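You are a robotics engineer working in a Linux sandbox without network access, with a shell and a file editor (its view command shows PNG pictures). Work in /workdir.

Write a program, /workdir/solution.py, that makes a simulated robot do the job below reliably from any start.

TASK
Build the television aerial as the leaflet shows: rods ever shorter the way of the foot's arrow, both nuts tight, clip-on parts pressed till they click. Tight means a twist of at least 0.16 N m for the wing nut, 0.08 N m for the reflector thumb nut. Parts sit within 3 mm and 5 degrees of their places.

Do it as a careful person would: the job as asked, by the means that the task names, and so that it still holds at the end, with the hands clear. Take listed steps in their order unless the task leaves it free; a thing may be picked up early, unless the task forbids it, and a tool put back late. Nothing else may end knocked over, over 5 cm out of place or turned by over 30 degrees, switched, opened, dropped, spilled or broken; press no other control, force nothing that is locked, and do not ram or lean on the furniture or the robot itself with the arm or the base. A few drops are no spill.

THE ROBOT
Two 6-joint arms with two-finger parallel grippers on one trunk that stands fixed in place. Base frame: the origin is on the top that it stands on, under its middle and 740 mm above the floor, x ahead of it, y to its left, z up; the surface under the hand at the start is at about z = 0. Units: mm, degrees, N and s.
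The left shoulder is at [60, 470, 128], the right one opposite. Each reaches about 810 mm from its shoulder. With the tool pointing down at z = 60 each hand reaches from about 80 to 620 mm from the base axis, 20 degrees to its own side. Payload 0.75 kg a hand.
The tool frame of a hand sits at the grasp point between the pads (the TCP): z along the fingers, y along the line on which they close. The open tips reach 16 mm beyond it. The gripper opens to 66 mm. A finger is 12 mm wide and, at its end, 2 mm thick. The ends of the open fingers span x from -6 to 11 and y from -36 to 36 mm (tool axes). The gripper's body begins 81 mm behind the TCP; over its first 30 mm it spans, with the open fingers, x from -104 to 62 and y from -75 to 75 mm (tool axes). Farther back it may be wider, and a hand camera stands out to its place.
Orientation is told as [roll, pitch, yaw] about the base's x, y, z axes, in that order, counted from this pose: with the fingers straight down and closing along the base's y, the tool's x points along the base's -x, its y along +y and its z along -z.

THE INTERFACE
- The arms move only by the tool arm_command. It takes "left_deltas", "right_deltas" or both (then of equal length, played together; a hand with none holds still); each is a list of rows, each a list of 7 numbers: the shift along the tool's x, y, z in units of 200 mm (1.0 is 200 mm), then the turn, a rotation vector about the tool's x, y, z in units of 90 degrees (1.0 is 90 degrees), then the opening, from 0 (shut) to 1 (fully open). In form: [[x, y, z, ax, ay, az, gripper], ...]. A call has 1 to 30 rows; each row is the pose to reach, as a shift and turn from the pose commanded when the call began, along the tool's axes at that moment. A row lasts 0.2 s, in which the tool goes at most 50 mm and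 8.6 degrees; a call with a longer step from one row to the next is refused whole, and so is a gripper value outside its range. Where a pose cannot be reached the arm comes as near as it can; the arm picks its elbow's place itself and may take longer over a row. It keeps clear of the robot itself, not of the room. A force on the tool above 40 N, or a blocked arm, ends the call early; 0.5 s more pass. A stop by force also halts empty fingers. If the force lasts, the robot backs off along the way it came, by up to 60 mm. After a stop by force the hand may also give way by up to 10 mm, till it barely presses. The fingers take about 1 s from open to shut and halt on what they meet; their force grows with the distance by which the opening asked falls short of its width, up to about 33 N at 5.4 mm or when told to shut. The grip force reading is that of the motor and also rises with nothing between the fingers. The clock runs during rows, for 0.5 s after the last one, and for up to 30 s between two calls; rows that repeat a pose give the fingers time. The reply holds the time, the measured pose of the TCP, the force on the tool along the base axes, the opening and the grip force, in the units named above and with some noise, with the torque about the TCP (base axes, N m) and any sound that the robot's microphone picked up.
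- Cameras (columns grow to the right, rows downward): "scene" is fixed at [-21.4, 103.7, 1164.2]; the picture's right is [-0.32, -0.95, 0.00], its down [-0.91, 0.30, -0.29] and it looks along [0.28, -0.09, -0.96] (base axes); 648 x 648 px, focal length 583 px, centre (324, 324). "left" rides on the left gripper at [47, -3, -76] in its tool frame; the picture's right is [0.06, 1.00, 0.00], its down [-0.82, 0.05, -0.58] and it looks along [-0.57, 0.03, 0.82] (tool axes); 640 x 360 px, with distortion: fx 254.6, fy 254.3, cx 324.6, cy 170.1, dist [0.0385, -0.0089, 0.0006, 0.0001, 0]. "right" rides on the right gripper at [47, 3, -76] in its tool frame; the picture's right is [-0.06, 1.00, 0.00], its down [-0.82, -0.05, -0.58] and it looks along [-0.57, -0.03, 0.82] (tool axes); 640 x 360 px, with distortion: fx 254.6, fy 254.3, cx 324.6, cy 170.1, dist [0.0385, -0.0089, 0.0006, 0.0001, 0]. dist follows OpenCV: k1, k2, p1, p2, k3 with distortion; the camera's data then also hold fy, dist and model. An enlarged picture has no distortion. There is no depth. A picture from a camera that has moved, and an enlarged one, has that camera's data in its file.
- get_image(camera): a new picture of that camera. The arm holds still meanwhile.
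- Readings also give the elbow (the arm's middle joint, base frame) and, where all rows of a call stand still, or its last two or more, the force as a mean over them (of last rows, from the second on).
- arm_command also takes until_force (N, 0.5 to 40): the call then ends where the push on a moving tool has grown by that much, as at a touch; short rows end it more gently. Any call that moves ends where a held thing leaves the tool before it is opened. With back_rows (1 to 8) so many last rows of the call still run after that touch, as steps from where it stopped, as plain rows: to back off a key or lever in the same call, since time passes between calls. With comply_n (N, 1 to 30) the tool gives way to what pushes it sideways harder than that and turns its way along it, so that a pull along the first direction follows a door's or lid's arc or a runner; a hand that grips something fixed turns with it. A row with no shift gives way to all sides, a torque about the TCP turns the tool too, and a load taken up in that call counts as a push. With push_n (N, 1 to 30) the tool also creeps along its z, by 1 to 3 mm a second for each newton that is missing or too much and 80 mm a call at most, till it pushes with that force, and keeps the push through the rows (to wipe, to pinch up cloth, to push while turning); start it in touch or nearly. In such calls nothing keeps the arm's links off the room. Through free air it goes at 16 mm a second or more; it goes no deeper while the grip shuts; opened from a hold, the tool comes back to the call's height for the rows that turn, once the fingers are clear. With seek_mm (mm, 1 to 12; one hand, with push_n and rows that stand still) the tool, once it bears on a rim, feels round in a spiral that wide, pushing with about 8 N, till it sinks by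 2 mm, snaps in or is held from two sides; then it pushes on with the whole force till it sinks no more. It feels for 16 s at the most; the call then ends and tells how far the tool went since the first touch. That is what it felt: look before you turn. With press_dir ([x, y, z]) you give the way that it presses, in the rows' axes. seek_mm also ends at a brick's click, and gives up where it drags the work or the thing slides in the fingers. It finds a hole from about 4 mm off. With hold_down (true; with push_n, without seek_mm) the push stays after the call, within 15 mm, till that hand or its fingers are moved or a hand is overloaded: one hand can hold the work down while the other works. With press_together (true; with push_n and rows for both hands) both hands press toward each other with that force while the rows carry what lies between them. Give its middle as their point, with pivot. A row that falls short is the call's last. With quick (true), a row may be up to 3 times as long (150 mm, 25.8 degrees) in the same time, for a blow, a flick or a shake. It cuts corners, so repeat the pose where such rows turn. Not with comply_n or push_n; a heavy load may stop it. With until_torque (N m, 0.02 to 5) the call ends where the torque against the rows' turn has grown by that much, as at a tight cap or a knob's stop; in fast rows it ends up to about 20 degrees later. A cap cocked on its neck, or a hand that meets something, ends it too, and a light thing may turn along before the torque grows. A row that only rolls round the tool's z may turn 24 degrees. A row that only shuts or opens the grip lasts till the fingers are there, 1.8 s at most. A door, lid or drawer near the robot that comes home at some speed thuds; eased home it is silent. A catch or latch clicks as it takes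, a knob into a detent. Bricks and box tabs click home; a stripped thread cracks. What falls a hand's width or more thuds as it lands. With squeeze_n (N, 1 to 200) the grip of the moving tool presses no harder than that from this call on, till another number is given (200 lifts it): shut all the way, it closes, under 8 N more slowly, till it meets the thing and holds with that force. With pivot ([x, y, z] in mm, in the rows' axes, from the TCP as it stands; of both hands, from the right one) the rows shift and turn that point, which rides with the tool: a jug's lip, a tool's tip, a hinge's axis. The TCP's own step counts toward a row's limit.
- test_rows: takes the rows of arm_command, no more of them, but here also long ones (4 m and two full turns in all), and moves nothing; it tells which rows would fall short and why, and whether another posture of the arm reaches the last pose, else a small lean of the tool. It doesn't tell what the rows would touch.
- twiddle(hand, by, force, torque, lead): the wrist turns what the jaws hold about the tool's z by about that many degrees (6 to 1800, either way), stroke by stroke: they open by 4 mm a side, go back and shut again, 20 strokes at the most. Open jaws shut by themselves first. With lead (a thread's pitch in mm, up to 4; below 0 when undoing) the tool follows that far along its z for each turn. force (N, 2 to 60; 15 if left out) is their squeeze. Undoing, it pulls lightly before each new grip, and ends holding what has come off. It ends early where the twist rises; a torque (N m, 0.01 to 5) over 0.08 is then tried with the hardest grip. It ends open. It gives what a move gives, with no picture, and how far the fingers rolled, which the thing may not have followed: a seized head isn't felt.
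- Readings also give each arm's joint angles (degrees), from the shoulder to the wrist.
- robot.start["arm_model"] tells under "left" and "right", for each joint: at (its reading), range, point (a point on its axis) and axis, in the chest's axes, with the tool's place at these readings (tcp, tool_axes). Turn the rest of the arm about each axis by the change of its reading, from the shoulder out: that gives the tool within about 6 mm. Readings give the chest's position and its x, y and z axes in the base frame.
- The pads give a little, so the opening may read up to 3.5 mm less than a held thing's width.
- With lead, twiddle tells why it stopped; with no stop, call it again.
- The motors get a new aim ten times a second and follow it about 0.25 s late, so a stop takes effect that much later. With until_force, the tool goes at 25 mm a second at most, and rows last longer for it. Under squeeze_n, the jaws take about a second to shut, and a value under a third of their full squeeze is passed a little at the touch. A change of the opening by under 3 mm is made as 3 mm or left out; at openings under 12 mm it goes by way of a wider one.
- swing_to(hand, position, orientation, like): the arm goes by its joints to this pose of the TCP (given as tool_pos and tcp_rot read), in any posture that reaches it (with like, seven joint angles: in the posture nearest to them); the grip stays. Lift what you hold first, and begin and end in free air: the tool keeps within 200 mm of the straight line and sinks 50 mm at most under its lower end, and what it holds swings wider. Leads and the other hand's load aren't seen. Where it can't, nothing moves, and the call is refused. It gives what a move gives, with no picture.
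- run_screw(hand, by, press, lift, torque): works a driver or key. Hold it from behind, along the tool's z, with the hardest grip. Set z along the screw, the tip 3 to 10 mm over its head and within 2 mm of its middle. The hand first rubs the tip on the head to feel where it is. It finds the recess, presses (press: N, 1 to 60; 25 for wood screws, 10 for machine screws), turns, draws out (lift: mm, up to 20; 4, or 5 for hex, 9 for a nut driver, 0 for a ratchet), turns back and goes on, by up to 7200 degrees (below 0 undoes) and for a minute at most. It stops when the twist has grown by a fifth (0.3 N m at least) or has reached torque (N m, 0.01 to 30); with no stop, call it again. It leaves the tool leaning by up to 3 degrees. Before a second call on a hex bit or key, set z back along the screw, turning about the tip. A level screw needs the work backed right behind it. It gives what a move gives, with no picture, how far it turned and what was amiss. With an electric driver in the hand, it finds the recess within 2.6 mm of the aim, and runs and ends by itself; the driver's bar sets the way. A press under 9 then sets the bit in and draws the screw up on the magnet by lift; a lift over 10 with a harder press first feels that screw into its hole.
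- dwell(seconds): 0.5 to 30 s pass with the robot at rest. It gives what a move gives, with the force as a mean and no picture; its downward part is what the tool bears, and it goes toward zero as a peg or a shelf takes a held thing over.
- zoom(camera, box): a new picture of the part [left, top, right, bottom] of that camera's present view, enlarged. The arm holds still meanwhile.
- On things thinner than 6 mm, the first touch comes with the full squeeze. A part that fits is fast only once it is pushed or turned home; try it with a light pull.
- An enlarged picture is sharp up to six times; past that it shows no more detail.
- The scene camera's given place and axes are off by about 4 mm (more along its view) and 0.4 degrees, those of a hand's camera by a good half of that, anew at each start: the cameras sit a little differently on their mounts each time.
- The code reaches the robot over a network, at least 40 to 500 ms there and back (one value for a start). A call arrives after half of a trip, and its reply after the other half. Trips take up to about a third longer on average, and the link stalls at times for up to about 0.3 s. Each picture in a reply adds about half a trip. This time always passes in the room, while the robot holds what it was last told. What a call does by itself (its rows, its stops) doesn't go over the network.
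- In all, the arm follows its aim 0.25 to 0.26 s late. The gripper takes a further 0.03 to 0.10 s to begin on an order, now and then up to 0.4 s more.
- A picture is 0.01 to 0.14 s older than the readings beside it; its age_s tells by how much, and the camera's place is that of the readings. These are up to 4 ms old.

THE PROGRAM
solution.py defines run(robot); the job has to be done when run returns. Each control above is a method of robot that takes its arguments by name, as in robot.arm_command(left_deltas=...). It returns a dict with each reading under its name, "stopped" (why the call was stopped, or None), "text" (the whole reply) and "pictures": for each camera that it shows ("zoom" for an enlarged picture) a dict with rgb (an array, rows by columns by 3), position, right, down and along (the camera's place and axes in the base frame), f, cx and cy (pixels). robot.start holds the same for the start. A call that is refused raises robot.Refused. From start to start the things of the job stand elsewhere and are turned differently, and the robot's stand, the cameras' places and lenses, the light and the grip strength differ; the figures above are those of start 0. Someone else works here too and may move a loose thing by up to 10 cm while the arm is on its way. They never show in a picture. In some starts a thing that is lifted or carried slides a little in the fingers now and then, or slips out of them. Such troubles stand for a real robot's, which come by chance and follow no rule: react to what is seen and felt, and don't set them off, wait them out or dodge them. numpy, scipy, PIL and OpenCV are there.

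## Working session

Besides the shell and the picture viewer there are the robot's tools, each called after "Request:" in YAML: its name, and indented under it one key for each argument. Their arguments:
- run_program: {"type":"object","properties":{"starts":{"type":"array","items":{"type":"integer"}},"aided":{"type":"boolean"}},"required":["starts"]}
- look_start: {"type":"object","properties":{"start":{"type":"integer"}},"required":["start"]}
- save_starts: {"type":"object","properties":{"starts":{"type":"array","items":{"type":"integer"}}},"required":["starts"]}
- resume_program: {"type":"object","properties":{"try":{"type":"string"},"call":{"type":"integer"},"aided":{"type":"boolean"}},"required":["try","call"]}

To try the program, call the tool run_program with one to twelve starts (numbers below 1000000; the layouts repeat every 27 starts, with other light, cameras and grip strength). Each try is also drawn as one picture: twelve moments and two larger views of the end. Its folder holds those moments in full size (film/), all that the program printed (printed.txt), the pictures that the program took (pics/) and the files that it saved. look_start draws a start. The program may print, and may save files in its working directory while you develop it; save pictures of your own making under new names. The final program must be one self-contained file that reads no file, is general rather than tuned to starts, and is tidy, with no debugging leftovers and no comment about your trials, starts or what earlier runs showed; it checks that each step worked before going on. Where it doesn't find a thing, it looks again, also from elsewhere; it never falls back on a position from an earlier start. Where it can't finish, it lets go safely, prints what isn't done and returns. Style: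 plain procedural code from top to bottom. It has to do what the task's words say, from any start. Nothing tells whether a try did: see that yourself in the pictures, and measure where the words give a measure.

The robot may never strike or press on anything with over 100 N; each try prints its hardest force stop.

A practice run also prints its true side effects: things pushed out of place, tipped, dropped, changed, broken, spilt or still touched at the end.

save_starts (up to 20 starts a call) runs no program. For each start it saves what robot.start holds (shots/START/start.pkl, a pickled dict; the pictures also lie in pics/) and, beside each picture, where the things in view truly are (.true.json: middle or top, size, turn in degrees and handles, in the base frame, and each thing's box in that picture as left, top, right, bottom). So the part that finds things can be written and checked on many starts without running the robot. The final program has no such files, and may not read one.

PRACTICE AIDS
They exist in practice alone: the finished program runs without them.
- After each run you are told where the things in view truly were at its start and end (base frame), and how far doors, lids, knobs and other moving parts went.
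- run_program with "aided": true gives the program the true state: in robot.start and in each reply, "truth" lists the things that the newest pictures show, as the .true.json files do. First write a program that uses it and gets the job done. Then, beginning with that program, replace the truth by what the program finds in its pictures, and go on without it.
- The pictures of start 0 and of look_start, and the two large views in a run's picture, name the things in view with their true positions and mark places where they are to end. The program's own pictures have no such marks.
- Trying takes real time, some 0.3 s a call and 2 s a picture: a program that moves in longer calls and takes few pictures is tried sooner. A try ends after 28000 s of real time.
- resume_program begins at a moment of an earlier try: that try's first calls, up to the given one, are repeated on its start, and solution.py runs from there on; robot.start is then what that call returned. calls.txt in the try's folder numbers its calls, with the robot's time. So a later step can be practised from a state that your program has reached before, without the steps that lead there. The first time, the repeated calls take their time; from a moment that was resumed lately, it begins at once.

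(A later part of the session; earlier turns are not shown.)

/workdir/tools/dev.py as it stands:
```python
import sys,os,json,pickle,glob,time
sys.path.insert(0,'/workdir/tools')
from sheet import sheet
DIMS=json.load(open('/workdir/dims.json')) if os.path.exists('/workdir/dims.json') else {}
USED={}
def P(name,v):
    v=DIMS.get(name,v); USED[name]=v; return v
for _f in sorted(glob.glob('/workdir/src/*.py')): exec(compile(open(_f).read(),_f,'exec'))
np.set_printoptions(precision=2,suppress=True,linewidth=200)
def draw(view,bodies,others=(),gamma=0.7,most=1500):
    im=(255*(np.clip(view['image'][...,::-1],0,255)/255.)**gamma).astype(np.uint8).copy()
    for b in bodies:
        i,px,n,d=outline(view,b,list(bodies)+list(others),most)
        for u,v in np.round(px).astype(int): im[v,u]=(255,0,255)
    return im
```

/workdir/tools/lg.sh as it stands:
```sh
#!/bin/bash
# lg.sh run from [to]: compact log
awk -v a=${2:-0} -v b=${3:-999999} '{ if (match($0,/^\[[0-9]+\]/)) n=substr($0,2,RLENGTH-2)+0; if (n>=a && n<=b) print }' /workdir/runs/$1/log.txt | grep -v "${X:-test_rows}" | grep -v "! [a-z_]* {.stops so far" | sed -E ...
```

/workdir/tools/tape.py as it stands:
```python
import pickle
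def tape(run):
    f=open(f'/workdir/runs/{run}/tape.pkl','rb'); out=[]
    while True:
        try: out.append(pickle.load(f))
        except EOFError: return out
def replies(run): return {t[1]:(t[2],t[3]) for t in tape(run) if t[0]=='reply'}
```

Request:
run_program:
  starts: [33,40,18,19,7,14,16,27,2,31,44,1]

```text
start 33: the program ran to its end; ended at 1343 s after 2134 calls; force stops 0; side effects: none; picture: runs/043_start33/film.png
truly, at the start (base frame, mm): aerial boom middle [205.0, -80.0, 20.0], turned -90.0 degrees; boom clamp middle [260.0, -323.0, 14.0], turned 77.0 degrees; reflector grid middle [360.0, 325.0, 58.0], turned -90.0 degrees; balun board middle [405.0, 168.0, 24.0], turned -127.0 degrees; aerial mast middle [132.0, 197.0, 16.0], turned 74.0 degrees; wing nut middle [175.0, -372.0, 15.0], turned -128.0 degrees; red aerial rod middle [255.0, -463.0, 15.0], turned 172.0 degrees; orange aerial rod middle [385.0, -325.0, 21.0], turned -90.0 degrees; yellow aerial rod middle [385.0, -500.0, 21.0], turned -90.0 degrees; green aerial rod middle [385.0, -395.0, 21.0], turned -90.0 degrees; blue aerial rod middle [385.0, -465.0, 21.0], turned -90.0 degrees; white aerial rod middle [385.0, -360.0, 21.0], turned -90.0 degrees; reflector thumb nut middle [217.0, -384.0, 15.0], turned -148.0 degrees; dipole loop middle [360.0, 250.0, 26.0], turned -90.0 degrees; grey dipole lid middle [281.0, 144.0, 13.0], turned 78.0 degrees; red dust cap middle [519.0, 270.0, 9.0], turned -18.0 degrees
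truly, at the end (base frame, mm): aerial boom middle [365.0, -69.0, 130.0], turned -90.0 degrees; boom clamp middle [365.0, -69.0, 131.0], turned 90.0 degrees; reflector grid middle [365.0, 116.0, 171.0], turned -90.0 degrees; balun board middle [405.0, 168.0, 24.0], turned -127.0 degrees; aerial mast middle [365.0, -70.0, 83.0], turned 90.0 degrees; wing nut middle [365.0, -70.0, 145.0], turned -37.0 degrees; red aerial rod middle [255.0, -463.0, 15.0], turned 172.0 degrees; orange aerial rod middle [385.0, -325.0, 21.0], turned -90.0 degrees; yellow aerial rod middle [385.0, -500.0, 21.0], turned -90.0 degrees; green aerial rod middle [385.0, -395.0, 21.0], turned -90.0 degrees; blue aerial rod middle [385.0, -465.0, 21.0], turned -90.0 degrees; white aerial rod middle [385.0, -360.0, 21.0], turned -90.0 degrees; reflector thumb nut middle [217.0, -384.0, 15.0], turned -148.0 degrees; dipole loop middle [360.0, 250.0, 26.0], turned -90.0 degrees; grey dipole lid middle [281.0, 144.0, 13.0], turned 78.0 degrees; red dust cap middle [519.0, 270.0, 9.0], turned -18.0 degrees
[829] thumb nut: there is no way to take the thumb nut
[1024] thumb nut: there is no way to take the thumb nut
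[1209] thumb nut: there is no way to take the thumb nut
[1394] thumb nut: there is no way to take the thumb nut
[1579] thumb nut: there is no way to take the thumb nut
[1764] thumb nut: there is no way to take the thumb nut
[1949] thumb nut: there is no way to take the thumb nut
[2134] thumb nut: there is no way to take the thumb nut
Not done: thumb nut, dipole, balun, lid, cap, red, orange, yellow, green, blue, white
calls 2134 cpu 244

start 40: the program ran to its end; ended at 2504 s after 1478 calls; force stops 0; side effects: none; picture: runs/043_start40/film.png
truly, at the start (base frame, mm): aerial boom middle [218.0, 17.0, 20.0], turned -96.0 degrees; boom clamp middle [163.0, -235.0, 9.0], turned 81.0 degrees; reflector grid middle [360.0, 425.0, 58.0], turned -90.0 degrees; balun board middle [445.0, 491.0, 21.0], turned 178.0 degrees; aerial mast middle [139.0, 282.0, 15.0], turned 27.0 degrees; wing nut middle [193.0, -387.0, 15.0], turned 25.0 degrees; red aerial rod middle [191.0, -283.0, 15.0], turned 83.0 degrees; orange aerial rod middle [385.0, -225.0, 21.0], turned -90.0 degrees; yellow aerial rod middle [385.0, -400.0, 21.0], turned -90.0 degrees; green aerial rod middle [385.0, -295.0, 21.0], turned -90.0 degrees; blue aerial rod middle [472.0, -340.0, 15.0], turned -96.0 degrees; white aerial rod middle [385.0, -260.0, 21.0], turned -90.0 degrees; reflector thumb nut middle [264.0, -337.0, 15.0], turned -90.0 degrees; dipole loop middle [360.0, 350.0, 26.0], turned -90.0 degrees; grey dipole lid middle [380.0, 267.0, 13.0], turned 160.0 degrees; red dust cap middle [491.0, 270.0, 17.0], turned 70.0 degrees
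truly, at the end (base frame, mm): aerial boom middle [365.0, 30.0, 130.0], turned -91.0 degrees; boom clamp middle [365.0, 31.0, 131.0], turned -91.0 degrees; reflector grid middle [368.0, 215.0, 171.0], turned -91.0 degrees; balun board middle [367.0, 150.0, 156.0], turned 89.0 degrees; aerial mast middle [365.0, 30.0, 83.0], turned 89.0 degrees; wing nut middle [365.0, 30.0, 145.0], turned 2.0 degrees; red aerial rod middle [366.0, 85.0, 134.0], turned -91.0 degrees; orange aerial rod middle [365.0, -14.0, 134.0], turned 89.0 degrees; yellow aerial rod middle [364.0, -54.0, 134.0], turned 89.0 degrees; green aerial rod middle [364.0, -94.0, 134.0], turned 89.0 degrees; blue aerial rod middle [363.0, -133.0, 134.0], turned 89.0 degrees; white aerial rod middle [363.0, -171.0, 134.0], turned 89.0 degrees; reflector thumb nut middle [367.0, 200.0, 143.0], turned -149.0 degrees; dipole loop middle [367.0, 150.0, 139.0], turned -91.0 degrees; grey dipole lid middle [367.0, 150.0, 155.0], turned 89.0 degrees; red dust cap middle [367.0, 150.0, 169.0], turned -147.0 degrees
[335] wing nut: the right arm was stopped: stopped in row 4 (right hand): the held thing left the tool; the commanded pose is now the measured one
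The aerial is built.
calls 1478 cpu 317

start 18: the program ran to its end; ended at 2465 s after 1347 calls; force stops 0; side effects: none; picture: runs/043_start18/film.png
truly, at the start (base frame, mm): aerial boom middle [228.0, -92.0, 20.0], turned 105.0 degrees; boom clamp middle [250.0, -340.0, 14.0], turned -59.0 degrees; reflector grid middle [360.0, 325.0, 58.0], turned -90.0 degrees; balun board middle [383.0, 194.0, 24.0], turned -84.0 degrees; aerial mast middle [139.0, 184.0, 14.0], turned 3.0 degrees; wing nut middle [171.0, -373.0, 15.0], turned -176.0 degrees; red aerial rod middle [385.0, -430.0, 21.0], turned -90.0 degrees; orange aerial rod middle [385.0, -325.0, 21.0], turned -90.0 degrees; yellow aerial rod middle [385.0, -500.0, 21.0], turned -90.0 degrees; green aerial rod middle [385.0, -395.0, 21.0], turned -90.0 degrees; blue aerial rod middle [385.0, -465.0, 21.0], turned -90.0 degrees; white aerial rod middle [410.0, -356.0, 15.0], turned -2.0 degrees; reflector thumb nut middle [224.0, -519.0, 15.0], turned 179.0 degrees; dipole loop middle [360.0, 250.0, 26.0], turned -90.0 degrees; grey dipole lid middle [309.0, 165.0, 13.0], turned -32.0 degrees; red dust cap middle [435.0, 205.0, 17.0], turned -135.0 degrees
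truly, at the end (base frame, mm): aerial boom middle [365.0, -71.0, 130.0], turned -90.0 degrees; boom clamp middle [365.0, -70.0, 131.0], turned 90.0 degrees; reflector grid middle [366.0, 114.0, 171.0], turned -91.0 degrees; balun board middle [365.0, 49.0, 156.0], turned -90.0 degrees; aerial mast middle [365.0, -70.0, 83.0], turned 90.0 degrees; wing nut middle [365.0, -70.0, 145.0], turned 147.0 degrees; red aerial rod middle [365.0, -16.0, 134.0], turned 90.0 degrees; orange aerial rod middle [364.0, -115.0, 134.0], turned -90.0 degrees; yellow aerial rod middle [364.0, -155.0, 134.0], turned 89.0 degrees; green aerial rod middle [364.0, -195.0, 134.0], turned 89.0 degrees; blue aerial rod middle [364.0, -234.0, 134.0], turned 90.0 degrees; white aerial rod middle [363.0, -272.0, 134.0], turned 90.0 degrees; reflector thumb nut middle [366.0, 99.0, 143.0], turned -27.0 degrees; dipole loop middle [366.0, 49.0, 139.0], turned 90.0 degrees; grey dipole lid middle [366.0, 49.0, 155.0], turned -90.0 degrees; red dust cap middle [366.0, 49.0, 169.0], turned -24.0 degrees
[914] cap: the cap does not lie as it did
The aerial is built.
calls 1347 cpu 268

start 19: the program ran to its end; ended at 2451 s after 1451 calls; force stops 0; side effects: none; picture: runs/043_start19/film.png
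truly, at the start (base frame, mm): aerial boom middle [205.0, 20.0, 20.0], turned -90.0 degrees; boom clamp middle [128.0, -186.0, 6.0], turned -44.0 degrees; reflector grid middle [453.0, 443.0, 58.0], turned 91.0 degrees; balun board middle [436.0, 251.0, 24.0], turned 133.0 degrees; aerial mast middle [151.0, 288.0, 16.0], turned -126.0 degrees; wing nut middle [225.0, -250.0, 15.0], turned -92.0 degrees; red aerial rod middle [385.0, -330.0, 21.0], turned -90.0 degrees; orange aerial rod middle [385.0, -225.0, 21.0], turned -90.0 degrees; yellow aerial rod middle [385.0, -400.0, 21.0], turned -90.0 degrees; green aerial rod middle [61.0, -302.0, 7.0], turned -66.0 degrees; blue aerial rod middle [385.0, -365.0, 21.0], turned -90.0 degrees; white aerial rod middle [385.0, -260.0, 21.0], turned -90.0 degrees; reflector thumb nut middle [247.0, -409.0, 15.0], turned -87.0 degrees; dipole loop middle [360.0, 350.0, 26.0], turned -90.0 degrees; grey dipole lid middle [315.0, 285.0, 13.0], turned -90.0 degrees; red dust cap middle [488.0, 285.0, 17.0], turned 66.0 degrees
truly, at the end (base frame, mm): aerial boom middle [365.0, 30.0, 130.0], turned -91.0 degrees; boom clamp middle [365.0, 30.0, 131.0], turned 90.0 degrees; reflector grid middle [368.0, 214.0, 171.0], turned -91.0 degrees; balun board middle [367.0, 149.0, 156.0], turned -91.0 degrees; aerial mast middle [365.0, 30.0, 83.0], turned 89.0 degrees; wing nut middle [365.0, 30.0, 145.0], turned 71.0 degrees; red aerial rod middle [366.0, 85.0, 134.0], turned 89.0 degrees; orange aerial rod middle [365.0, -14.0, 134.0], turned 89.0 degrees; yellow aerial rod middle [364.0, -54.0, 134.0], turned 89.0 degrees; green aerial rod middle [364.0, -94.0, 134.0], turned 89.0 degrees; blue aerial rod middle [363.0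, -133.0, 134.0], turned 89.0 degrees; white aerial rod middle [363.0, -171.0, 134.0], turned 89.0 degrees; reflector thumb nut middle [367.0, 200.0, 143.0], turned 145.0 degrees; dipole loop middle [367.0, 150.0, 139.0], turned 89.0 degrees; grey dipole lid middle [367.0, 150.0, 155.0], turned 89.0 degrees; red dust cap middle [367.0, 150.0, 169.0], turned -85.0 degrees
[85] mast: the left arm was stopped: stopped in row 8 (left hand): the held thing left the tool; the commanded pose is now the measured one
The aerial is built.
calls 1451 cpu 280

start 7: the program ran to its end; ended at 2787 s after 1427 calls; force stops 0; side effects: none; picture: runs/043_start7/film.png
truly, at the start (base frame, mm): aerial boom middle [233.0, -122.0, 20.0], turned 95.0 degrees; boom clamp middle [135.0, -308.0, 6.0], turned -51.0 degrees; reflector grid middle [360.0, 325.0, 58.0], turned -90.0 degrees; balun board middle [415.0, 175.0, 24.0], turned 105.0 degrees; aerial mast middle [202.0, 292.0, 19.0], turned -101.0 degrees; wing nut middle [249.0, -374.0, 15.0], turned 38.0 degrees; red aerial rod middle [356.0, -427.0, 15.0], turned -5.0 degrees; orange aerial rod middle [385.0, -325.0, 21.0], turned -90.0 degrees; yellow aerial rod middle [385.0, -500.0, 21.0], turned -90.0 degrees; green aerial rod middle [385.0, -395.0, 21.0], turned -90.0 degrees; blue aerial rod middle [385.0, -465.0, 21.0], turned -90.0 degrees; white aerial rod middle [385.0, -360.0, 21.0], turned -90.0 degrees; reflector thumb nut middle [194.0, -372.0, 15.0], turned -76.0 degrees; dipole loop middle [387.0, 245.0, 26.0], turned -82.0 degrees; grey dipole lid middle [328.0, 160.0, 13.0], turned 8.0 degrees; aerial foot middle [365.0, -70.0, 28.0], turned -90.0 degrees
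truly, at the end (base frame, mm): aerial boom middle [366.0, -71.0, 130.0], turned -90.0 degrees; boom clamp middle [366.0, -70.0, 131.0], turned 89.0 degrees; reflector grid middle [366.0, 114.0, 171.0], turned -90.0 degrees; balun board middle [366.0, 49.0, 156.0], turned 89.0 degrees; aerial mast middle [366.0, -71.0, 83.0], turned 90.0 degrees; wing nut middle [366.0, -71.0, 145.0], turned -29.0 degrees; red aerial rod middle [366.0, -16.0, 134.0], turned 89.0 degrees; orange aerial rod middle [366.0, -115.0, 134.0], turned 89.0 degrees; yellow aerial rod middle [366.0, -155.0, 134.0], turned -90.0 degrees; green aerial rod middle [366.0, -195.0, 134.0], turned 90.0 degrees; blue aerial rod middle [366.0, -234.0, 134.0], turned 90.0 degrees; white aerial rod middle [365.0, -272.0, 134.0], turned 90.0 degrees; reflector thumb nut middle [366.0, 99.0, 143.0], turned 28.0 degrees; dipole loop middle [366.0, 49.0, 139.0], turned 90.0 degrees; grey dipole lid middle [366.0, 49.0, 155.0], turned 90.0 degrees; red dust cap middle [366.0, 49.0, 169.0], turned -143.0 degrees
The aerial is built.
calls 1427 cpu 298

start 14: the program ran to its end; ended at 3055 s after 1563 calls; force stops 0; side effects: none; picture: runs/043_start14/film.png
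truly, at the start (base frame, mm): aerial boom middle [205.0, -80.0, 20.0], turned -90.0 degrees; boom clamp middle [220.0, -527.0, 11.0], turned 89.0 degrees; reflector grid middle [403.0, 315.0, 58.0], turned -87.0 degrees; balun board middle [519.0, 187.0, 21.0], turned 136.0 degrees; aerial mast middle [149.0, 237.0, 16.0], turned 52.0 degrees; wing nut middle [266.0, -479.0, 15.0], turned -16.0 degrees; red aerial rod middle [385.0, -430.0, 21.0], turned -90.0 degrees; orange aerial rod middle [385.0, -325.0, 21.0], turned -90.0 degrees; yellow aerial rod middle [385.0, -500.0, 21.0], turned -90.0 degrees; green aerial rod middle [385.0, -395.0, 21.0], turned -90.0 degrees; blue aerial rod middle [385.0, -465.0, 21.0], turned -90.0 degrees; white aerial rod middle [385.0, -360.0, 21.0], turned -90.0 degrees; reflector thumb nut middle [187.0, -424.0, 15.0], turned -106.0 degrees; dipole loop middle [360.0, 250.0, 26.0], turned -90.0 degrees; grey dipole lid middle [326.0, 167.0, 13.0], turned -54.0 degrees; red dust cap middle [415.0, 152.0, 17.0], turned 142.0 degrees
truly, at the end (base frame, mm): aerial boom middle [365.0, -70.0, 130.0], turned 91.0 degrees; reflector grid middle [367.0, -254.0, 171.0], turned 90.0 degrees; orange aerial rod middle [364.0, -26.0, 134.0], turned -90.0 degrees; yellow aerial rod middle [364.0, 14.0, 134.0], turned -90.0 degrees; green aerial rod middle [363.0, 54.0, 134.0], turned -89.0 degrees; blue aerial rod middle [363.0, 93.0, 134.0], turned -89.0 degrees; white aerial rod middle [363.0, 131.0, 134.0], turned -89.0 degrees; reflector thumb nut middle [367.0, -240.0, 143.0], turned -171.0 degrees; dipole loop middle [366.0, -190.0, 139.0], turned 91.0 degrees; grey dipole lid middle [366.0, -190.0, 155.0], turned 91.0 degrees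; red dust cap middle [366.0, -190.0, 169.0], turned 158.0 degrees; yellow cloth middle [320.0, 534.0, 20.0], its own corners [[227.0, 604.0, 1.0], [262.0, 502.0, 1.0], [382.0, 439.0, 1.0], [313.0, 620.0, 18.0]], 22% lying open; white lead plug middle [246.0, -593.0, 13.0], turned 0.0 degrees; white lead middle [340.0, -593.0, 11.0]; grey lead plug middle [234.0, -653.0, 13.0], turned -2.0 degrees; grey lead middle [340.0, -653.0, 11.0]
[822] dipole: the dipole is not in the fingers
The aerial is built.
calls 1563 cpu 310

start 16: the program ran to its end; ended at 2533 s after 1711 calls; force stops 0; side effects: none; picture: runs/043_start16/film.png
truly, at the start (base frame, mm): aerial boom middle [172.0, -34.0, 20.0], turned -83.0 degrees; boom clamp middle [141.0, -318.0, 6.0], turned -117.0 degrees; reflector grid middle [360.0, 425.0, 58.0], turned -90.0 degrees; balun board middle [523.0, 374.0, 21.0], turned 75.0 degrees; aerial mast middle [127.0, 295.0, 14.0], turned 146.0 degrees; wing nut middle [238.0, -410.0, 15.0], turned 42.0 degrees; red aerial rod middle [385.0, -330.0, 21.0], turned -90.0 degrees; orange aerial rod middle [385.0, -225.0, 21.0], turned -90.0 degrees; yellow aerial rod middle [385.0, -400.0, 21.0], turned -90.0 degrees; green aerial rod middle [385.0, -295.0, 21.0], turned -90.0 degrees; blue aerial rod middle [385.0, -365.0, 21.0], turned -90.0 degrees; white aerial rod middle [357.0, -255.0, 15.0], turned 177.0 degrees; reflector thumb nut middle [186.0, -401.0, 15.0], turned 177.0 degrees; dipole loop middle [360.0, 350.0, 26.0], turned -90.0 degrees; grey dipole lid middle [338.0, 258.0, 13.0], turned -66.0 degrees; red dust cap middle [498.0, 320.0, 17.0], turned 11.0 degrees
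truly, at the end (base frame, mm): aerial boom middle [365.0, 30.0, 130.0], turned 91.0 degrees; boom clamp middle [366.0, 30.0, 131.0], turned 91.0 degrees; reflector grid middle [370.0, -154.0, 171.0], turned 91.0 degrees; aerial mast middle [365.0, 30.0, 83.0], turned 91.0 degrees; wing nut middle [365.0, 30.0, 145.0], turned -51.0 degrees; red aerial rod middle [367.0, -25.0, 134.0], turned 91.0 degrees; orange aerial rod middle [364.0, 74.0, 134.0], turned 92.0 degrees; yellow aerial rod middle [363.0, 114.0, 134.0], turned -89.0 degrees; green aerial rod middle [362.0, 154.0, 134.0], turned -89.0 degrees; blue aerial rod middle [361.0, 193.0, 134.0], turned -89.0 degrees; white aerial rod middle [357.0, -255.0, 15.0], turned 177.0 degrees; reflector thumb nut middle [370.0, -140.0, 143.0], turned 65.0 degrees; dipole loop middle [369.0, -90.0, 139.0], turned -88.0 degrees; grey dipole lid middle [369.0, -90.0, 155.0], turned -88.0 degrees; red dust cap middle [369.0, -90.0, 169.0], turned 54.0 degrees; white lead plug middle [246.0, -493.0, 13.0], turned 0.0 degrees
[1435] white: there is no way to take the white
[1476] white: there is no way to take the white
[1515] white: there is no way to take the white
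[1553] white: there is no way to take the white
[1591] white: there is no way to take the white
[1630] white: there is no way to take the white
[1670] white: there is no way to take the white
[1709] white: there is no way to take the white
Not done: white
calls 1711 cpu 340

start 27: the program ran to its end; ended at 1979 s after 2311 calls; force stops 0; side effects: none; picture: runs/043_start27/film.png
truly, at the start (base frame, mm): aerial boom middle [103.0, -77.0, 12.0], turned -95.0 degrees; boom clamp middle [158.0, -344.0, 10.0], turned 174.0 degrees; reflector grid middle [411.0, 456.0, 58.0], turned 97.0 degrees; balun board middle [400.0, 285.0, 24.0], turned -90.0 degrees; aerial mast middle [151.0, 312.0, 15.0], turned 7.0 degrees; wing nut middle [229.0, -373.0, 15.0], turned 19.0 degrees; red aerial rod middle [385.0, -330.0, 21.0], turned -90.0 degrees; orange aerial rod middle [385.0, -225.0, 21.0], turned -90.0 degrees; yellow aerial rod middle [385.0, -400.0, 21.0], turned -90.0 degrees; green aerial rod middle [385.0, -295.0, 21.0], turned -90.0 degrees; blue aerial rod middle [385.0, -365.0, 21.0], turned -90.0 degrees; white aerial rod middle [385.0, -260.0, 21.0], turned -90.0 degrees; reflector thumb nut middle [177.0, -306.0, 15.0], turned -132.0 degrees; dipole loop middle [360.0, 350.0, 26.0], turned -90.0 degrees; grey dipole lid middle [298.0, 257.0, 13.0], turned -127.0 degrees; red dust cap middle [469.0, 307.0, 17.0], turned 77.0 degrees
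truly, at the end (base frame, mm): aerial boom middle [365.0, 31.0, 130.0], turned -90.0 degrees; boom clamp middle [365.0, 31.0, 131.0], turned 90.0 degrees; reflector grid middle [365.0, 216.0, 171.0], turned -90.0 degrees; balun board middle [400.0, 285.0, 24.0], turned -90.0 degrees; aerial mast middle [365.0, 30.0, 83.0], turned 90.0 degrees; wing nut middle [365.0, 30.0, 145.0], turned -30.0 degrees; red aerial rod middle [385.0, -330.0, 21.0], turned -90.0 degrees; orange aerial rod middle [385.0, -225.0, 21.0], turned -90.0 degrees; yellow aerial rod middle [385.0, -400.0, 21.0], turned -90.0 degrees; green aerial rod middle [385.0, -295.0, 21.0], turned -90.0 degrees; blue aerial rod middle [385.0, -365.0, 21.0], turned -90.0 degrees; white aerial rod middle [385.0, -260.0, 21.0], turned -90.0 degrees; reflector thumb nut middle [113.0, -14.0, 7.0], turned -142.0 degrees; dipole loop middle [360.0, 350.0, 26.0], turned -90.0 degrees; grey dipole lid middle [205.0, -3.0, 13.0], turned -180.0 degrees; red dust cap middle [469.0, 307.0, 17.0], turned 77.0 degrees
[1105] thumb nut: there is no way to take the thumb nut
[1285] thumb nut: there is no way to take the thumb nut
[1456] thumb nut: there is no way to take the thumb nut
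[1627] thumb nut: there is no way to take the thumb nut
[1798] thumb nut: there is no way to take the thumb nut
[1969] thumb nut: there is no way to take the thumb nut
[2140] thumb nut: there is no way to take the thumb nut
[2311] thumb nut: there is no way to take the thumb nut
Not done: thumb nut, dipole, balun, lid, cap, red, orange, yellow, green, blue, white
calls 2311 cpu 236

start 2: the program ran to its end; ended at 2465 s after 1493 calls; force stops 0; side effects: none; picture: runs/043_start2/film.png
truly, at the start (base frame, mm): aerial boom middle [151.0, -44.0, 8.0], turned 91.0 degrees; boom clamp middle [94.0, -282.0, 6.0], turned -83.0 degrees; reflector grid middle [360.0, 425.0, 58.0], turned -90.0 degrees; balun board middle [448.0, 264.0, 24.0], turned -107.0 degrees; aerial mast middle [146.0, 306.0, 16.0], turned -72.0 degrees; wing nut middle [261.0, -278.0, 15.0], turned 120.0 degrees; red aerial rod middle [224.0, -334.0, 15.0], turned -5.0 degrees; orange aerial rod middle [385.0, -225.0, 21.0], turned -90.0 degrees; yellow aerial rod middle [385.0, -400.0, 21.0], turned -90.0 degrees; green aerial rod middle [385.0, -295.0, 21.0], turned -90.0 degrees; blue aerial rod middle [385.0, -365.0, 21.0], turned -90.0 degrees; white aerial rod middle [385.0, -260.0, 21.0], turned -90.0 degrees; reflector thumb nut middle [157.0, -326.0, 7.0], turned -94.0 degrees; dipole loop middle [360.0, 350.0, 26.0], turned -90.0 degrees; grey dipole lid middle [315.0, 285.0, 13.0], turned -90.0 degrees; red dust cap middle [265.0, 255.0, 17.0], turned -2.0 degrees
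truly, at the end (base frame, mm): aerial boom middle [365.0, 31.0, 130.0], turned -89.0 degrees; boom clamp middle [365.0, 30.0, 131.0], turned 91.0 degrees; reflector grid middle [363.0, 215.0, 171.0], turned -90.0 degrees; aerial mast middle [365.0, 30.0, 83.0], turned 91.0 degrees; wing nut middle [365.0, 30.0, 145.0], turned -146.0 degrees; red aerial rod middle [364.0, 86.0, 134.0], turned -89.0 degrees; orange aerial rod middle [365.0, -13.0, 134.0], turned 90.0 degrees; yellow aerial rod middle [366.0, -53.0, 134.0], turned 91.0 degrees; green aerial rod middle [366.0, -93.0, 134.0], turned 91.0 degrees; blue aerial rod middle [367.0, -132.0, 134.0], turned 91.0 degrees; white aerial rod middle [367.0, -170.0, 134.0], turned 91.0 degrees; reflector thumb nut middle [363.0, 201.0, 143.0], turned 100.0 degrees; dipole loop middle [363.0, 151.0, 139.0], turned 91.0 degrees; grey dipole lid middle [363.0, 151.0, 155.0], turned 91.0 degrees; red dust cap middle [363.0, 151.0, 169.0], turned 97.0 degrees; white lead plug middle [246.0, -493.0, 13.0], turned 0.0 degrees
The aerial is built.
calls 1493 cpu 306

start 31: the program ran to its end; ended at 1342 s after 2342 calls; force stops 0; side effects: none; picture: runs/043_start31/film.png
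truly, at the start (base frame, mm): aerial boom middle [180.0, -2.0, 20.0], turned 119.0 degrees; boom clamp middle [123.0, -227.0, 6.0], turned -91.0 degrees; reflector grid middle [473.0, 415.0, 58.0], turned 90.0 degrees; balun board middle [520.0, 350.0, 21.0], turned -138.0 degrees; aerial mast middle [143.0, 318.0, 15.0], turned -62.0 degrees; wing nut middle [183.0, -364.0, 15.0], turned -170.0 degrees; red aerial rod middle [385.0, -330.0, 21.0], turned -90.0 degrees; orange aerial rod middle [385.0, -225.0, 21.0], turned -90.0 degrees; yellow aerial rod middle [385.0, -400.0, 21.0], turned -90.0 degrees; green aerial rod middle [385.0, -295.0, 21.0], turned -90.0 degrees; blue aerial rod middle [385.0, -365.0, 21.0], turned -90.0 degrees; white aerial rod middle [252.0, -334.0, 15.0], turned 177.0 degrees; reflector thumb nut middle [174.0, -299.0, 15.0], turned 167.0 degrees; dipole loop middle [360.0, 350.0, 26.0], turned -90.0 degrees; grey dipole lid middle [391.0, 285.0, 13.0], turned 3.0 degrees; red dust cap middle [481.0, 298.0, 17.0], turned -57.0 degrees
truly, at the end (base frame, mm): aerial boom middle [365.0, 30.0, 130.0], turned -90.0 degrees; boom clamp middle [365.0, 30.0, 131.0], turned 90.0 degrees; reflector grid middle [364.0, 215.0, 171.0], turned -90.0 degrees; balun board middle [520.0, 350.0, 21.0], turned -138.0 degrees; aerial mast middle [365.0, 30.0, 83.0], turned 91.0 degrees; wing nut middle [365.0, 30.0, 145.0], turned -67.0 degrees; red aerial rod middle [385.0, -330.0, 21.0], turned -90.0 degrees; orange aerial rod middle [385.0, -225.0, 21.0], turned -90.0 degrees; yellow aerial rod middle [385.0, -400.0, 21.0], turned -90.0 degrees; green aerial rod middle [385.0, -295.0, 21.0], turned -90.0 degrees; blue aerial rod middle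 [385.0, -365.0, 21.0], turned -90.0 degrees; white aerial rod middle [252.0, -334.0, 15.0], turned 177.0 degrees; reflector thumb nut middle [174.0, -299.0, 15.0], turned 167.0 degrees; dipole loop middle [360.0, 350.0, 26.0], turned -90.0 degrees; grey dipole lid middle [391.0, 285.0, 13.0], turned 3.0 degrees; red dust cap middle [481.0, 298.0, 17.0], turned -57.0 degrees
[804] thumb nut: there is no way to take the thumb nut
[1022] thumb nut: there is no way to take the thumb nut
[1242] thumb nut: there is no way to take the thumb nut
[1462] thumb nut: there is no way to take the thumb nut
[1682] thumb nut: there is no way to take the thumb nut
[1902] thumb nut: there is no way to take the thumb nut
[2122] thumb nut: there is no way to take the thumb nut
[2342] thumb nut: there is no way to take the thumb nut
Not done: thumb nut, dipole, balun, lid, cap, red, orange, yellow, green, blue, white
calls 2342 cpu 248

start 44: the program ran to its end; ended at 1691 s after 2298 calls; force stops 0; side effects: none; picture: runs/043_start44/film.png
truly, at the start (base frame, mm): aerial boom middle [205.0, 20.0, 20.0], turned -90.0 degrees; boom clamp middle [91.0, -182.0, 6.0], turned -123.0 degrees; reflector grid middle [405.0, 448.0, 58.0], turned 100.0 degrees; balun board middle [428.0, 291.0, 24.0], turned -37.0 degrees; aerial mast middle [177.0, 280.0, 18.0], turned -134.0 degrees; wing nut middle [180.0, -365.0, 15.0], turned -53.0 degrees; red aerial rod middle [385.0, -330.0, 21.0], turned -90.0 degrees; orange aerial rod middle [385.0, -225.0, 21.0], turned -90.0 degrees; yellow aerial rod middle [385.0, -400.0, 21.0], turned -90.0 degrees; green aerial rod middle [385.0, -295.0, 21.0], turned -90.0 degrees; blue aerial rod middle [385.0, -365.0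, 21.0], turned -90.0 degrees; white aerial rod middle [385.0, -260.0, 21.0], turned -90.0 degrees; reflector thumb nut middle [217.0, -246.0, 15.0], turned 59.0 degrees; dipole loop middle [360.0, 350.0, 26.0], turned -90.0 degrees; grey dipole lid middle [315.0, 285.0, 13.0], turned -90.0 degrees; red dust cap middle [478.0, 274.0, 17.0], turned -76.0 degrees
truly, at the end (base frame, mm): aerial boom middle [365.0, 30.0, 130.0], turned -89.0 degrees; boom clamp middle [365.0, 30.0, 131.0], turned 91.0 degrees; reflector grid middle [364.0, 215.0, 171.0], turned -89.0 degrees; balun board middle [428.0, 291.0, 24.0], turned -37.0 degrees; aerial mast middle [365.0, 30.0, 83.0], turned 90.0 degrees; wing nut middle [365.0, 30.0, 145.0], turned 148.0 degrees; red aerial rod middle [385.0, -330.0, 21.0], turned -90.0 degrees; orange aerial rod middle [385.0, -225.0, 21.0], turned -90.0 degrees; yellow aerial rod middle [385.0, -400.0, 21.0], turned -90.0 degrees; green aerial rod middle [385.0, -295.0, 21.0], turned -90.0 degrees; blue aerial rod middle [385.0, -365.0, 21.0], turned -90.0 degrees; white aerial rod middle [385.0, -260.0, 21.0], turned -90.0 degrees; reflector thumb nut middle [217.0, -246.0, 15.0], turned 59.0 degrees; dipole loop middle [360.0, 350.0, 26.0], turned -90.0 degrees; grey dipole lid middle [315.0, 285.0, 13.0], turned -90.0 degrees; red dust cap middle [478.0, 274.0, 17.0], turned -76.0 degrees
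[295] wing nut: there is no room for the fingers at the wing nut
[798] thumb nut: the thumb nut is not to be found
[1119] thumb nut: there is no way to take the thumb nut
[1318] thumb nut: there is no way to take the thumb nut
[1514] thumb nut: there is no way to take the thumb nut
[1710] thumb nut: there is no way to take the thumb nut
[1906] thumb nut: there is no way to take the thumb nut
[2102] thumb nut: there is no way to take the thumb nut
[2298] thumb nut: there is no way to take the thumb nut
given up after reflector
calls 2298 cpu 257

start 1: the program ran to its end; ended at 2291 s after 1360 calls; force stops 0; side effects: none; picture: runs/043_start1/film.png
truly, at the start (base frame, mm): aerial boom middle [205.0, 20.0, 20.0], turned -90.0 degrees; boom clamp middle [113.0, -293.0, 6.0], turned -138.0 degrees; reflector grid middle [388.0, 418.0, 58.0], turned -86.0 degrees; balun board middle [400.0, 285.0, 24.0], turned -90.0 degrees; aerial mast middle [168.0, 307.0, 18.0], turned 142.0 degrees; wing nut middle [213.0, -397.0, 15.0], turned 169.0 degrees; red aerial rod middle [385.0, -330.0, 21.0], turned -90.0 degrees; orange aerial rod middle [385.0, -225.0, 21.0], turned -90.0 degrees; yellow aerial rod middle [385.0, -400.0, 21.0], turned -90.0 degrees; green aerial rod middle [385.0, -295.0, 21.0], turned -90.0 degrees; blue aerial rod middle [385.0, -365.0, 21.0], turned -90.0 degrees; white aerial rod middle [385.0, -260.0, 21.0], turned -90.0 degrees; reflector thumb nut middle [273.0, -269.0, 15.0], turned 37.0 degrees; dipole loop middle [360.0, 350.0, 26.0], turned -90.0 degrees; grey dipole lid middle [315.0, 285.0, 13.0], turned -90.0 degrees; aerial foot middle [365.0, 30.0, 28.0], turned -90.0 degrees
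truly, at the end (base frame, mm): aerial boom middle [365.0, 30.0, 130.0], turned -90.0 degrees; boom clamp middle [365.0, 31.0, 131.0], turned 91.0 degrees; reflector grid middle [366.0, 215.0, 171.0], turned -90.0 degrees; balun board middle [365.0, 150.0, 156.0], turned 90.0 degrees; aerial mast middle [365.0, 30.0, 83.0], turned 90.0 degrees; wing nut middle [365.0, 30.0, 145.0], turned -63.0 degrees; red aerial rod middle [365.0, 85.0, 134.0], turned -90.0 degrees; orange aerial rod middle [365.0, -14.0, 134.0], turned 89.0 degrees; yellow aerial rod middle [365.0, -54.0, 134.0], turned 90.0 degrees; green aerial rod middle [365.0, -94.0, 134.0], turned 90.0 degrees; blue aerial rod middle [365.0, -133.0, 134.0], turned 90.0 degrees; white aerial rod middle [365.0, -171.0, 134.0], turned 90.0 degrees; reflector thumb nut middle [365.0, 200.0, 143.0], turned -59.0 degrees; dipole loop middle [365.0, 150.0, 139.0], turned 90.0 degrees; grey dipole lid middle [365.0, 150.0, 155.0], turned 90.0 degrees; red dust cap middle [365.0, 150.0, 169.0], turned -113.0 degrees
The aerial is built.
calls 1360 cpu 247
```

```bash
cd /workdir; X=zzzz W=220 tools/lg.sh 043_start31 560 810 | awk '/test_rows/{n++; if(n>25) next} {print}' | head -80
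```

```text
[574] > found_on_aerial thumb nut
[585] observe Q0.46 49/46/45/45 left d[ 0.14 0.28 -1.19]/0.6 right d[ 1.83 0.01 -1.15]/0.5 foot:0.78x368 reflector:0.84x1138 boom:0.87x776 thumb nut:0.46x328 moved [ 1.93 -1.68 1.23]/10.4
[585] observe Q0.60 44/58/31/60 left d[-0.17 0.45 -0.87]/0.2 right d[-0.41 0.21 -0.03]/0.1 foot:0.65x372 reflector:0.85x1174 boom:0.81x843 thumb nut:0.60x182 moved [ 1.92 -0.87 -2.35]/7.9
[585] SEAT thumb nut True [-32.47 0.66 -1.7 ] [3.17 9.2 0.25] 0.60
[585] < found_on_aerial True
[585] > plan thumb nut True
[586] ! test_rows {'left hand would fall short': 'row 9, 10, 11, 12 (row 9: the arm would meet the other arm
[587] ! test_rows {'left hand would fall short': 'row 9, 10, 11, 12 (row 9: the arm would meet the other arm
[588] ! test_rows {'left hand would fall short': 'row 9, 10, 11, 12 (row 9: the arm would meet the other arm
[589] ! test_rows {'left hand would fall short': 'row 8, 9, 10, 11, 12 (row 8: the arm would meet the other 
[590] ! test_rows {'left hand would fall short': 'row 9, 10, 11, 12 (row 9: the arm would meet the other arm
[591] ! test_rows {'left hand would fall short': 'row 9, 10, 11, 12 (row 9: the arm would meet the other arm
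[592] ! test_rows {'left hand would fall short': 'row 8, 9, 10, 11, 12 (row 8: the arm would meet the other 
[593] ! test_rows {'left hand would fall short': 'row 8, 9, 10, 11, 12 (row 8: the arm would meet the other 
[594] ! test_rows {'left hand would fall short': 'row 9, 10, 11, 12 (row 9: the arm would meet the other arm
[595] ! test_rows {'left hand would fall short': 'row 8, 9, 10, 11, 12 (row 8: the arm would meet the other 
[596] ! test_rows {'left hand would fall short': 'row 9, 10, 11, 12 (row 9: the arm would meet the other arm
[597] ! test_rows {'left hand would fall short': 'row 9, 10, 11, 12 (row 9: the arm would meet the other arm
[598] ! test_rows {'left hand would fall short': 'row 9, 10, 11, 12 (row 9: the arm would meet the other arm
[599] ! test_rows {'left hand would fall short': 'row 9, 10, 11, 12 (row 9: the arm would meet the other arm
[600] ! test_rows {'left hand would fall short': 'row 9, 10, 11, 12 (row 9: the arm would meet the other arm
[601] ! test_rows {'left hand would fall short': 'row 9, 10, 11, 12 (row 9: the arm would meet the other arm
[602] ! test_rows {'left hand would fall short': 'row 9, 10, 11, 12 (row 9: the arm would meet the other arm
[603] ! test_rows {'left hand would fall short': 'row 9, 10, 11, 12 (row 9: the arm would meet the other arm
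[604] ! test_rows {'left hand would fall short': 'row 9, 10, 11, 12 (row 9: the arm would meet the other arm
[605] ! test_rows {'left hand would fall short': 'row 8, 9, 10, 11, 12 (row 8: the arm would meet the other 
[606] ! test_rows {'left hand would fall short': 'row 8, 9, 10, 11, 12 (row 8: the arm would meet the other 
[607] ! test_rows {'left hand would fall short': 'row 9, 10, 11, 12 (row 9: the arm would meet the other arm
[608] ! test_rows {'left hand would fall short': 'row 9, 10, 11, 12 (row 9: the arm would meet the other arm
[609] ! test_rows {'left hand would fall short': 'row 9, 10, 11, 12 (row 9: the arm would meet the other arm
[610] ! test_rows {'left hand would fall short': 'row 9, 10, 11, 12 (row 9: the arm would meet the other arm
[804] < do_step TROUBLE there is no way to take the thumb nut
[804] FAILED thumb nut there is no way to take the thumb nut
[804] checkpoint fail1
[804] > do_step thumb nut 1
[804] > take_stock
```

```bash
cd /workdir; W=220 tools/lg.sh 043_start27 560 1110 | head -90; cat tools/replay.py
```

```text
[561] observe Q0.77 left d[0.6 0.41 0.18]/0.1 right d[ 0.07 -0.15 -0.2 ]/0.1 foot:0.68x819 reflector:0.94x1553 boom:0.81x1438 wing nut:0.90x77 mast:0.83x200 clamp:0.88x148 
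[561] grip [-0.31 0.04 0.48] [ 0.05 -0.1 -0.07] width 10.9
[561] offset reflector [-0.16 0.34 -0.17] [0.08 0.03 0.06]
[561] > let_go left 24
[567] observe Q0.75 left d[-0.45 -0.58 0.1 ]/0.1 right d[ 0.39 -0.6 0.35]/0.2 foot:0.63x816 reflector:0.96x1544 boom:0.84x1440 wing nut:0.85x267 mast:0.65x249 clamp:0.82x234 moved [ 0.07 -0.44 0.31]/0.3
[567] observe Q0.75 left d[ 0.05 0.05 -0.01]/0.0 right d[ 0.07 0.07 -0. ]/0.0 foot:0.62x816 reflector:0.96x1547 boom:0.83x1441 wing nut:0.85x267 mast:0.67x248 clamp:0.82x234 moved [ 0.02 0.05 -0.04]/0.0
[567] SEAT reflector False [-0.06 0.3 -0.21] [ 0.18 -0.04 0.09] 0.96
[567] checkpoint reflector
[567] > do_step thumb nut 0
[567] > inspect thumb nut
[571] observe Q0.92 right d[ 0.12 0.68 -0.26]/0.1 thumb nut:0.92x342 moved [ 1.12 -0.07 1.58]/3.2
[571] recognise thumb nut {'score': 1.1, 'support': 0.94, 'colour': 0.65, 'shown': 1.0} off [0.4 7.5]
[571] observe Q0.93 right d[-0.01 0.01 -0.03]/0.0 thumb nut:0.93x350 moved [1.57 0.08 1.83]/2.0
[571] < inspect True
[572] > plan thumb nut True
[612] < plan leg(right w16.1/28 at [ 171. -306. 10.] lean 0 up 1.0 out 40 q19 -> right w16.1/28 at [110. -15. 0.] lean 0 up 1.0 out 40 q39 last False)
[612] > pick_up thumb nut right w16.1/28 at [ 171. -306. 10.] lean 0 up 1.0 out 40 q19
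[617] observe Q0.93 right d[-0.79 1.06 -0.03]/0.4 thumb nut:0.93x320 moved [-0.81 0.31 -1.03]/6.5
[619] settle 1 calls, miss [-0.05 -1.24 0.55] 0.4 bias [-0.01 -0.05 0.05 -0.07 -0.11 -0.02] F [ 0.3 0.4 -2.5]
[620] settle 1 calls, miss [-0.47 -0.02 -0.87] 0.1 bias [-0.01 -0.05 0.05 -0.07 -0.11 -0.02] F [-0.1 0.5 -1.2]
[624] observe Q1.00 right d[-0.26 -0.08 -0.26]/0.2 thumb nut:1.00x158 
[624] grip [-0.47 -0.12 1.8 ] [-0.37 -0.34 0.15] width 13.9
[624] > put_down right right w16.1/28 at [110. -15. 0.] lean 0 up 1.0 out 40 q39
[627] > let_go right 28.1
[629] > inspect thumb nut
[635] observe Q0.94 right d[-0.51 2.6 -0.06]/0.5 thumb nut:0.94x320 moved [-2.36 2.1 0.11]/0.4
[635] recognise thumb nut {'score': 0.86, 'support': 0.97, 'colour': 0.12, 'shown': 1.0} off [3.2 0.9]
[635] observe Q0.94 right d[-0. 0.02 -0. ]/0.0 thumb nut:0.94x320 moved [0.06 0.04 0.08]/0.6
[635] < inspect False
[635] > inspect thumb nut
[640] observe Q0.94 right d[-0.09 -0.33 0.35]/0.2 thumb nut:0.94x320 moved [0.16 0.5 0.07]/1.3
[640] recognise thumb nut {'score': 0.85, 'support': 0.96, 'colour': 0.11, 'shown': 1.0} off [ 0.4 15.4]
[640] observe Q0.95 right d[ 0. 0.02 -0.03]/0.0 thumb nut:0.95x320 moved [ 0.05 -0. 0.08]/1.1
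[640] < inspect False
[640] > search thumb nut
[659] NOWHERE go_and_look right
[680] NOWHERE go_and_look left
[704] > inspect thumb nut
[708] observe Q0.35 27/35/25/24 left d[0.14 0.03 0.2 ]/0.1 thumb nut:0.35x460 moved [-2.14 -1.73 -0.37]/5.2
[708] recognise thumb nut {'score': 0.43, 'support': 0.34, 'colour': 0.2, 'shown': 1.0} off [11.6 93.1]
[708] observe Q0.32 30/32/30/32 left d[-0.3 0.11 0.86]/0.2 thumb nut:0.32x370 moved [-0.74 0.08 -0.32]/3.4
[708] < inspect False
[708] > search thumb nut
[725] NOWHERE go_and_look right
[745] NOWHERE go_and_look left
[769] > inspect thumb nut
[773] observe Q0.32 28/32/30/30 left d[ 0.27 0.13 -0.09]/0.2 thumb nut:0.32x460 moved [ 0.83 -3.35 -0.07]/0.9
[773] recognise thumb nut {'score': 0.4, 'support': 0.26, 'colour': 0.22, 'shown': 1.0} off [ 12. 144.1]
[773] observe Q0.40 31/30/31/40 left d[-0.25 -0.07 0.56]/0.0 thumb nut:0.40x434 moved [ 2.89 -3.62 -0.2 ]/12.3
[773] < inspect False
[773] > search thumb nut
[790] NOWHERE go_and_look right
[810] NOWHERE go_and_look left
[834] > inspect thumb nut
[839] observe Q0.32 21/23/23/32 left d[-0.34 0.24 0.56]/0.2 thumb nut:0.32x328 moved [ 6.64 -7.33 -0.16]/5.2
[839] recognise thumb nut {'score': 0.46, 'support': 0.26, 'colour': 0.35, 'shown': 1.0} off [9.5 8.3]
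[839] observe Q0.34 34/31/32/33 left d[ 0.08 -0.04 -0.49]/0.1 thumb nut:0.34x320 moved [ 0.58 -0.59 -0.1 ]/5.2
[839] < inspect False
[839] > search thumb nut
[857] NOWHERE go_and_look right
[877] NOWHERE go_and_look left
[929] > found_on_aerial thumb nut
[942] observe Q0.28 7/28/22/40 left d[-0.3 0.35 0.6 ]/0.2 right d[ 1.71 -1.47 -2.8 ]/0.9 foot:0.89x295 reflector:0.96x1964 boom:0.78x1499 thumb nut:0.41x440 moved [ 3.34 5.77 -9.72]/5.3
[942] observe Q0.62 46/62/55/58 left d[ 0.33 -0.17 0.04]/0.1 right d[ 0.51 0.03 -0.05]/0.1 foot:0.89x295 reflector:0.95x1972 boom:0.78x1519 thumb nut:0.64x230 moved [-0.12 -0.16 -2.99]/4.5
[942] SEAT thumb nut True [-34.42 1.62 -3.39] [-1.61 0.85 -0.01] 0.64
[942] < found_on_aerial True
[942] > plan thumb nut True
[1105] < do_step TROUBLE there is no way to take the thumb nut
[1105] FAILED thumb nut there is no way to take the thumb nut
[1105] checkpoint fail1
[1105] > do_step thumb nut 1
[1105] > take_stock
from dev import *
def load_ck(path):
    d = pickle.load(open(path, "rb"))
    WORLD.clear(); WORLD.update({k: dict(v, shape=SHAPES[k]) for k, v in d["world"].items()})
    for h in HANDS: ARM[h].clear(); ARM[h].update(d["arm"][h])
    SCENE.update(d["scene"]); LIGHT.update(d["light"]); REJECTED[:] = d["rejected"]; FITTED[:] = d["fitted"]
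def load_pic(f):
    j=json.load(open(f[:-4]+'.json')); j['rgb']=cv2.imread(f)[...,::-1]; return j
COL={'mast':(0,255,255),'foot':(0,255,0),'boom':(255,0,255)}
def big(view,box,k,bodies=None,gamma=0.55):
    x0,y0,x1,y1=box
    im=(255*(np.clip(view['image'][y0:y1,x0:x1,::-1],0,255)/255.)**gamma).astype(np.uint8)
    im=cv2.resize(im,None,fx=k,fy=k,interpolation=cv2.INTER_CUBIC)
    for n,b in WORLD.items():
        if bodies is not None and n not in bodies or not shows(view,b): continue
        for u,v in outline(view,b,list(WORLD.values()),3000)[1]:
            cv2.circle(im,(int((u-x0+.5)*k),int((v-y0+.5)*k)),1,COL.get(n,(0,0,255)),-1)
    return im

def pic_of(run,call):
    """the picture taken by this call"""
    zs=[int(l.split()[0]) for l in open(f'/workdir/runs/{run}/calls.txt') if l.split()[-1] in('zoom','get_image')]
    fs=sorted((f for f in glob.glob(f'/workdir/runs/{run}/pics/*.png') if not os.path.basename(f).startswith('000_')),key=lambda f:int(os.path.basename(f).split('_')[0]))
    assert len(zs)==len(fs),(len(zs),len(fs))
    return load_pic(fs[zs.index(call)])

from tape import tape, replies
def load_state(d):
    WORLD.clear(); WORLD.update({k: dict(v, shape=SHAPES[k]) for k, v in d["world"].items()})
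    for h in HANDS: ARM[h].clear(); ARM[h].update(d["arm"][h])
    SCENE.update(d["scene"]); LIGHT.update(d["light"]); REJECTED[:] = d["rejected"]; FITTED[:] = d["fitted"]; POOR_EYES[:] = d["poor"]; SHUNNED.update(d["shunned"])
def at_enter(run,n,fn):
    t=[t for t in tape(run) if t[0]=='enter' and t[1]<=n and t[2]==fn][-1]; load_state(t[4]); return t[3]
def at_observe(run,n,k=0):
    ts=[t for t in tape(run) if t[0]=='observe' and t[1]==n]; t=ts[k]; load_state(t[5]); cams={}; views=[]
    for call,c in t[2]:
        cam=cams.setdefault(c['hand'],dict(c)); views.append(dict(make_view(pic_of(run,call),cam),blind=blind_spots(cam)))
    return views,t[3],t[4]
import dev
def no_guard(): dev.guard_allows=lambda *a: True
```

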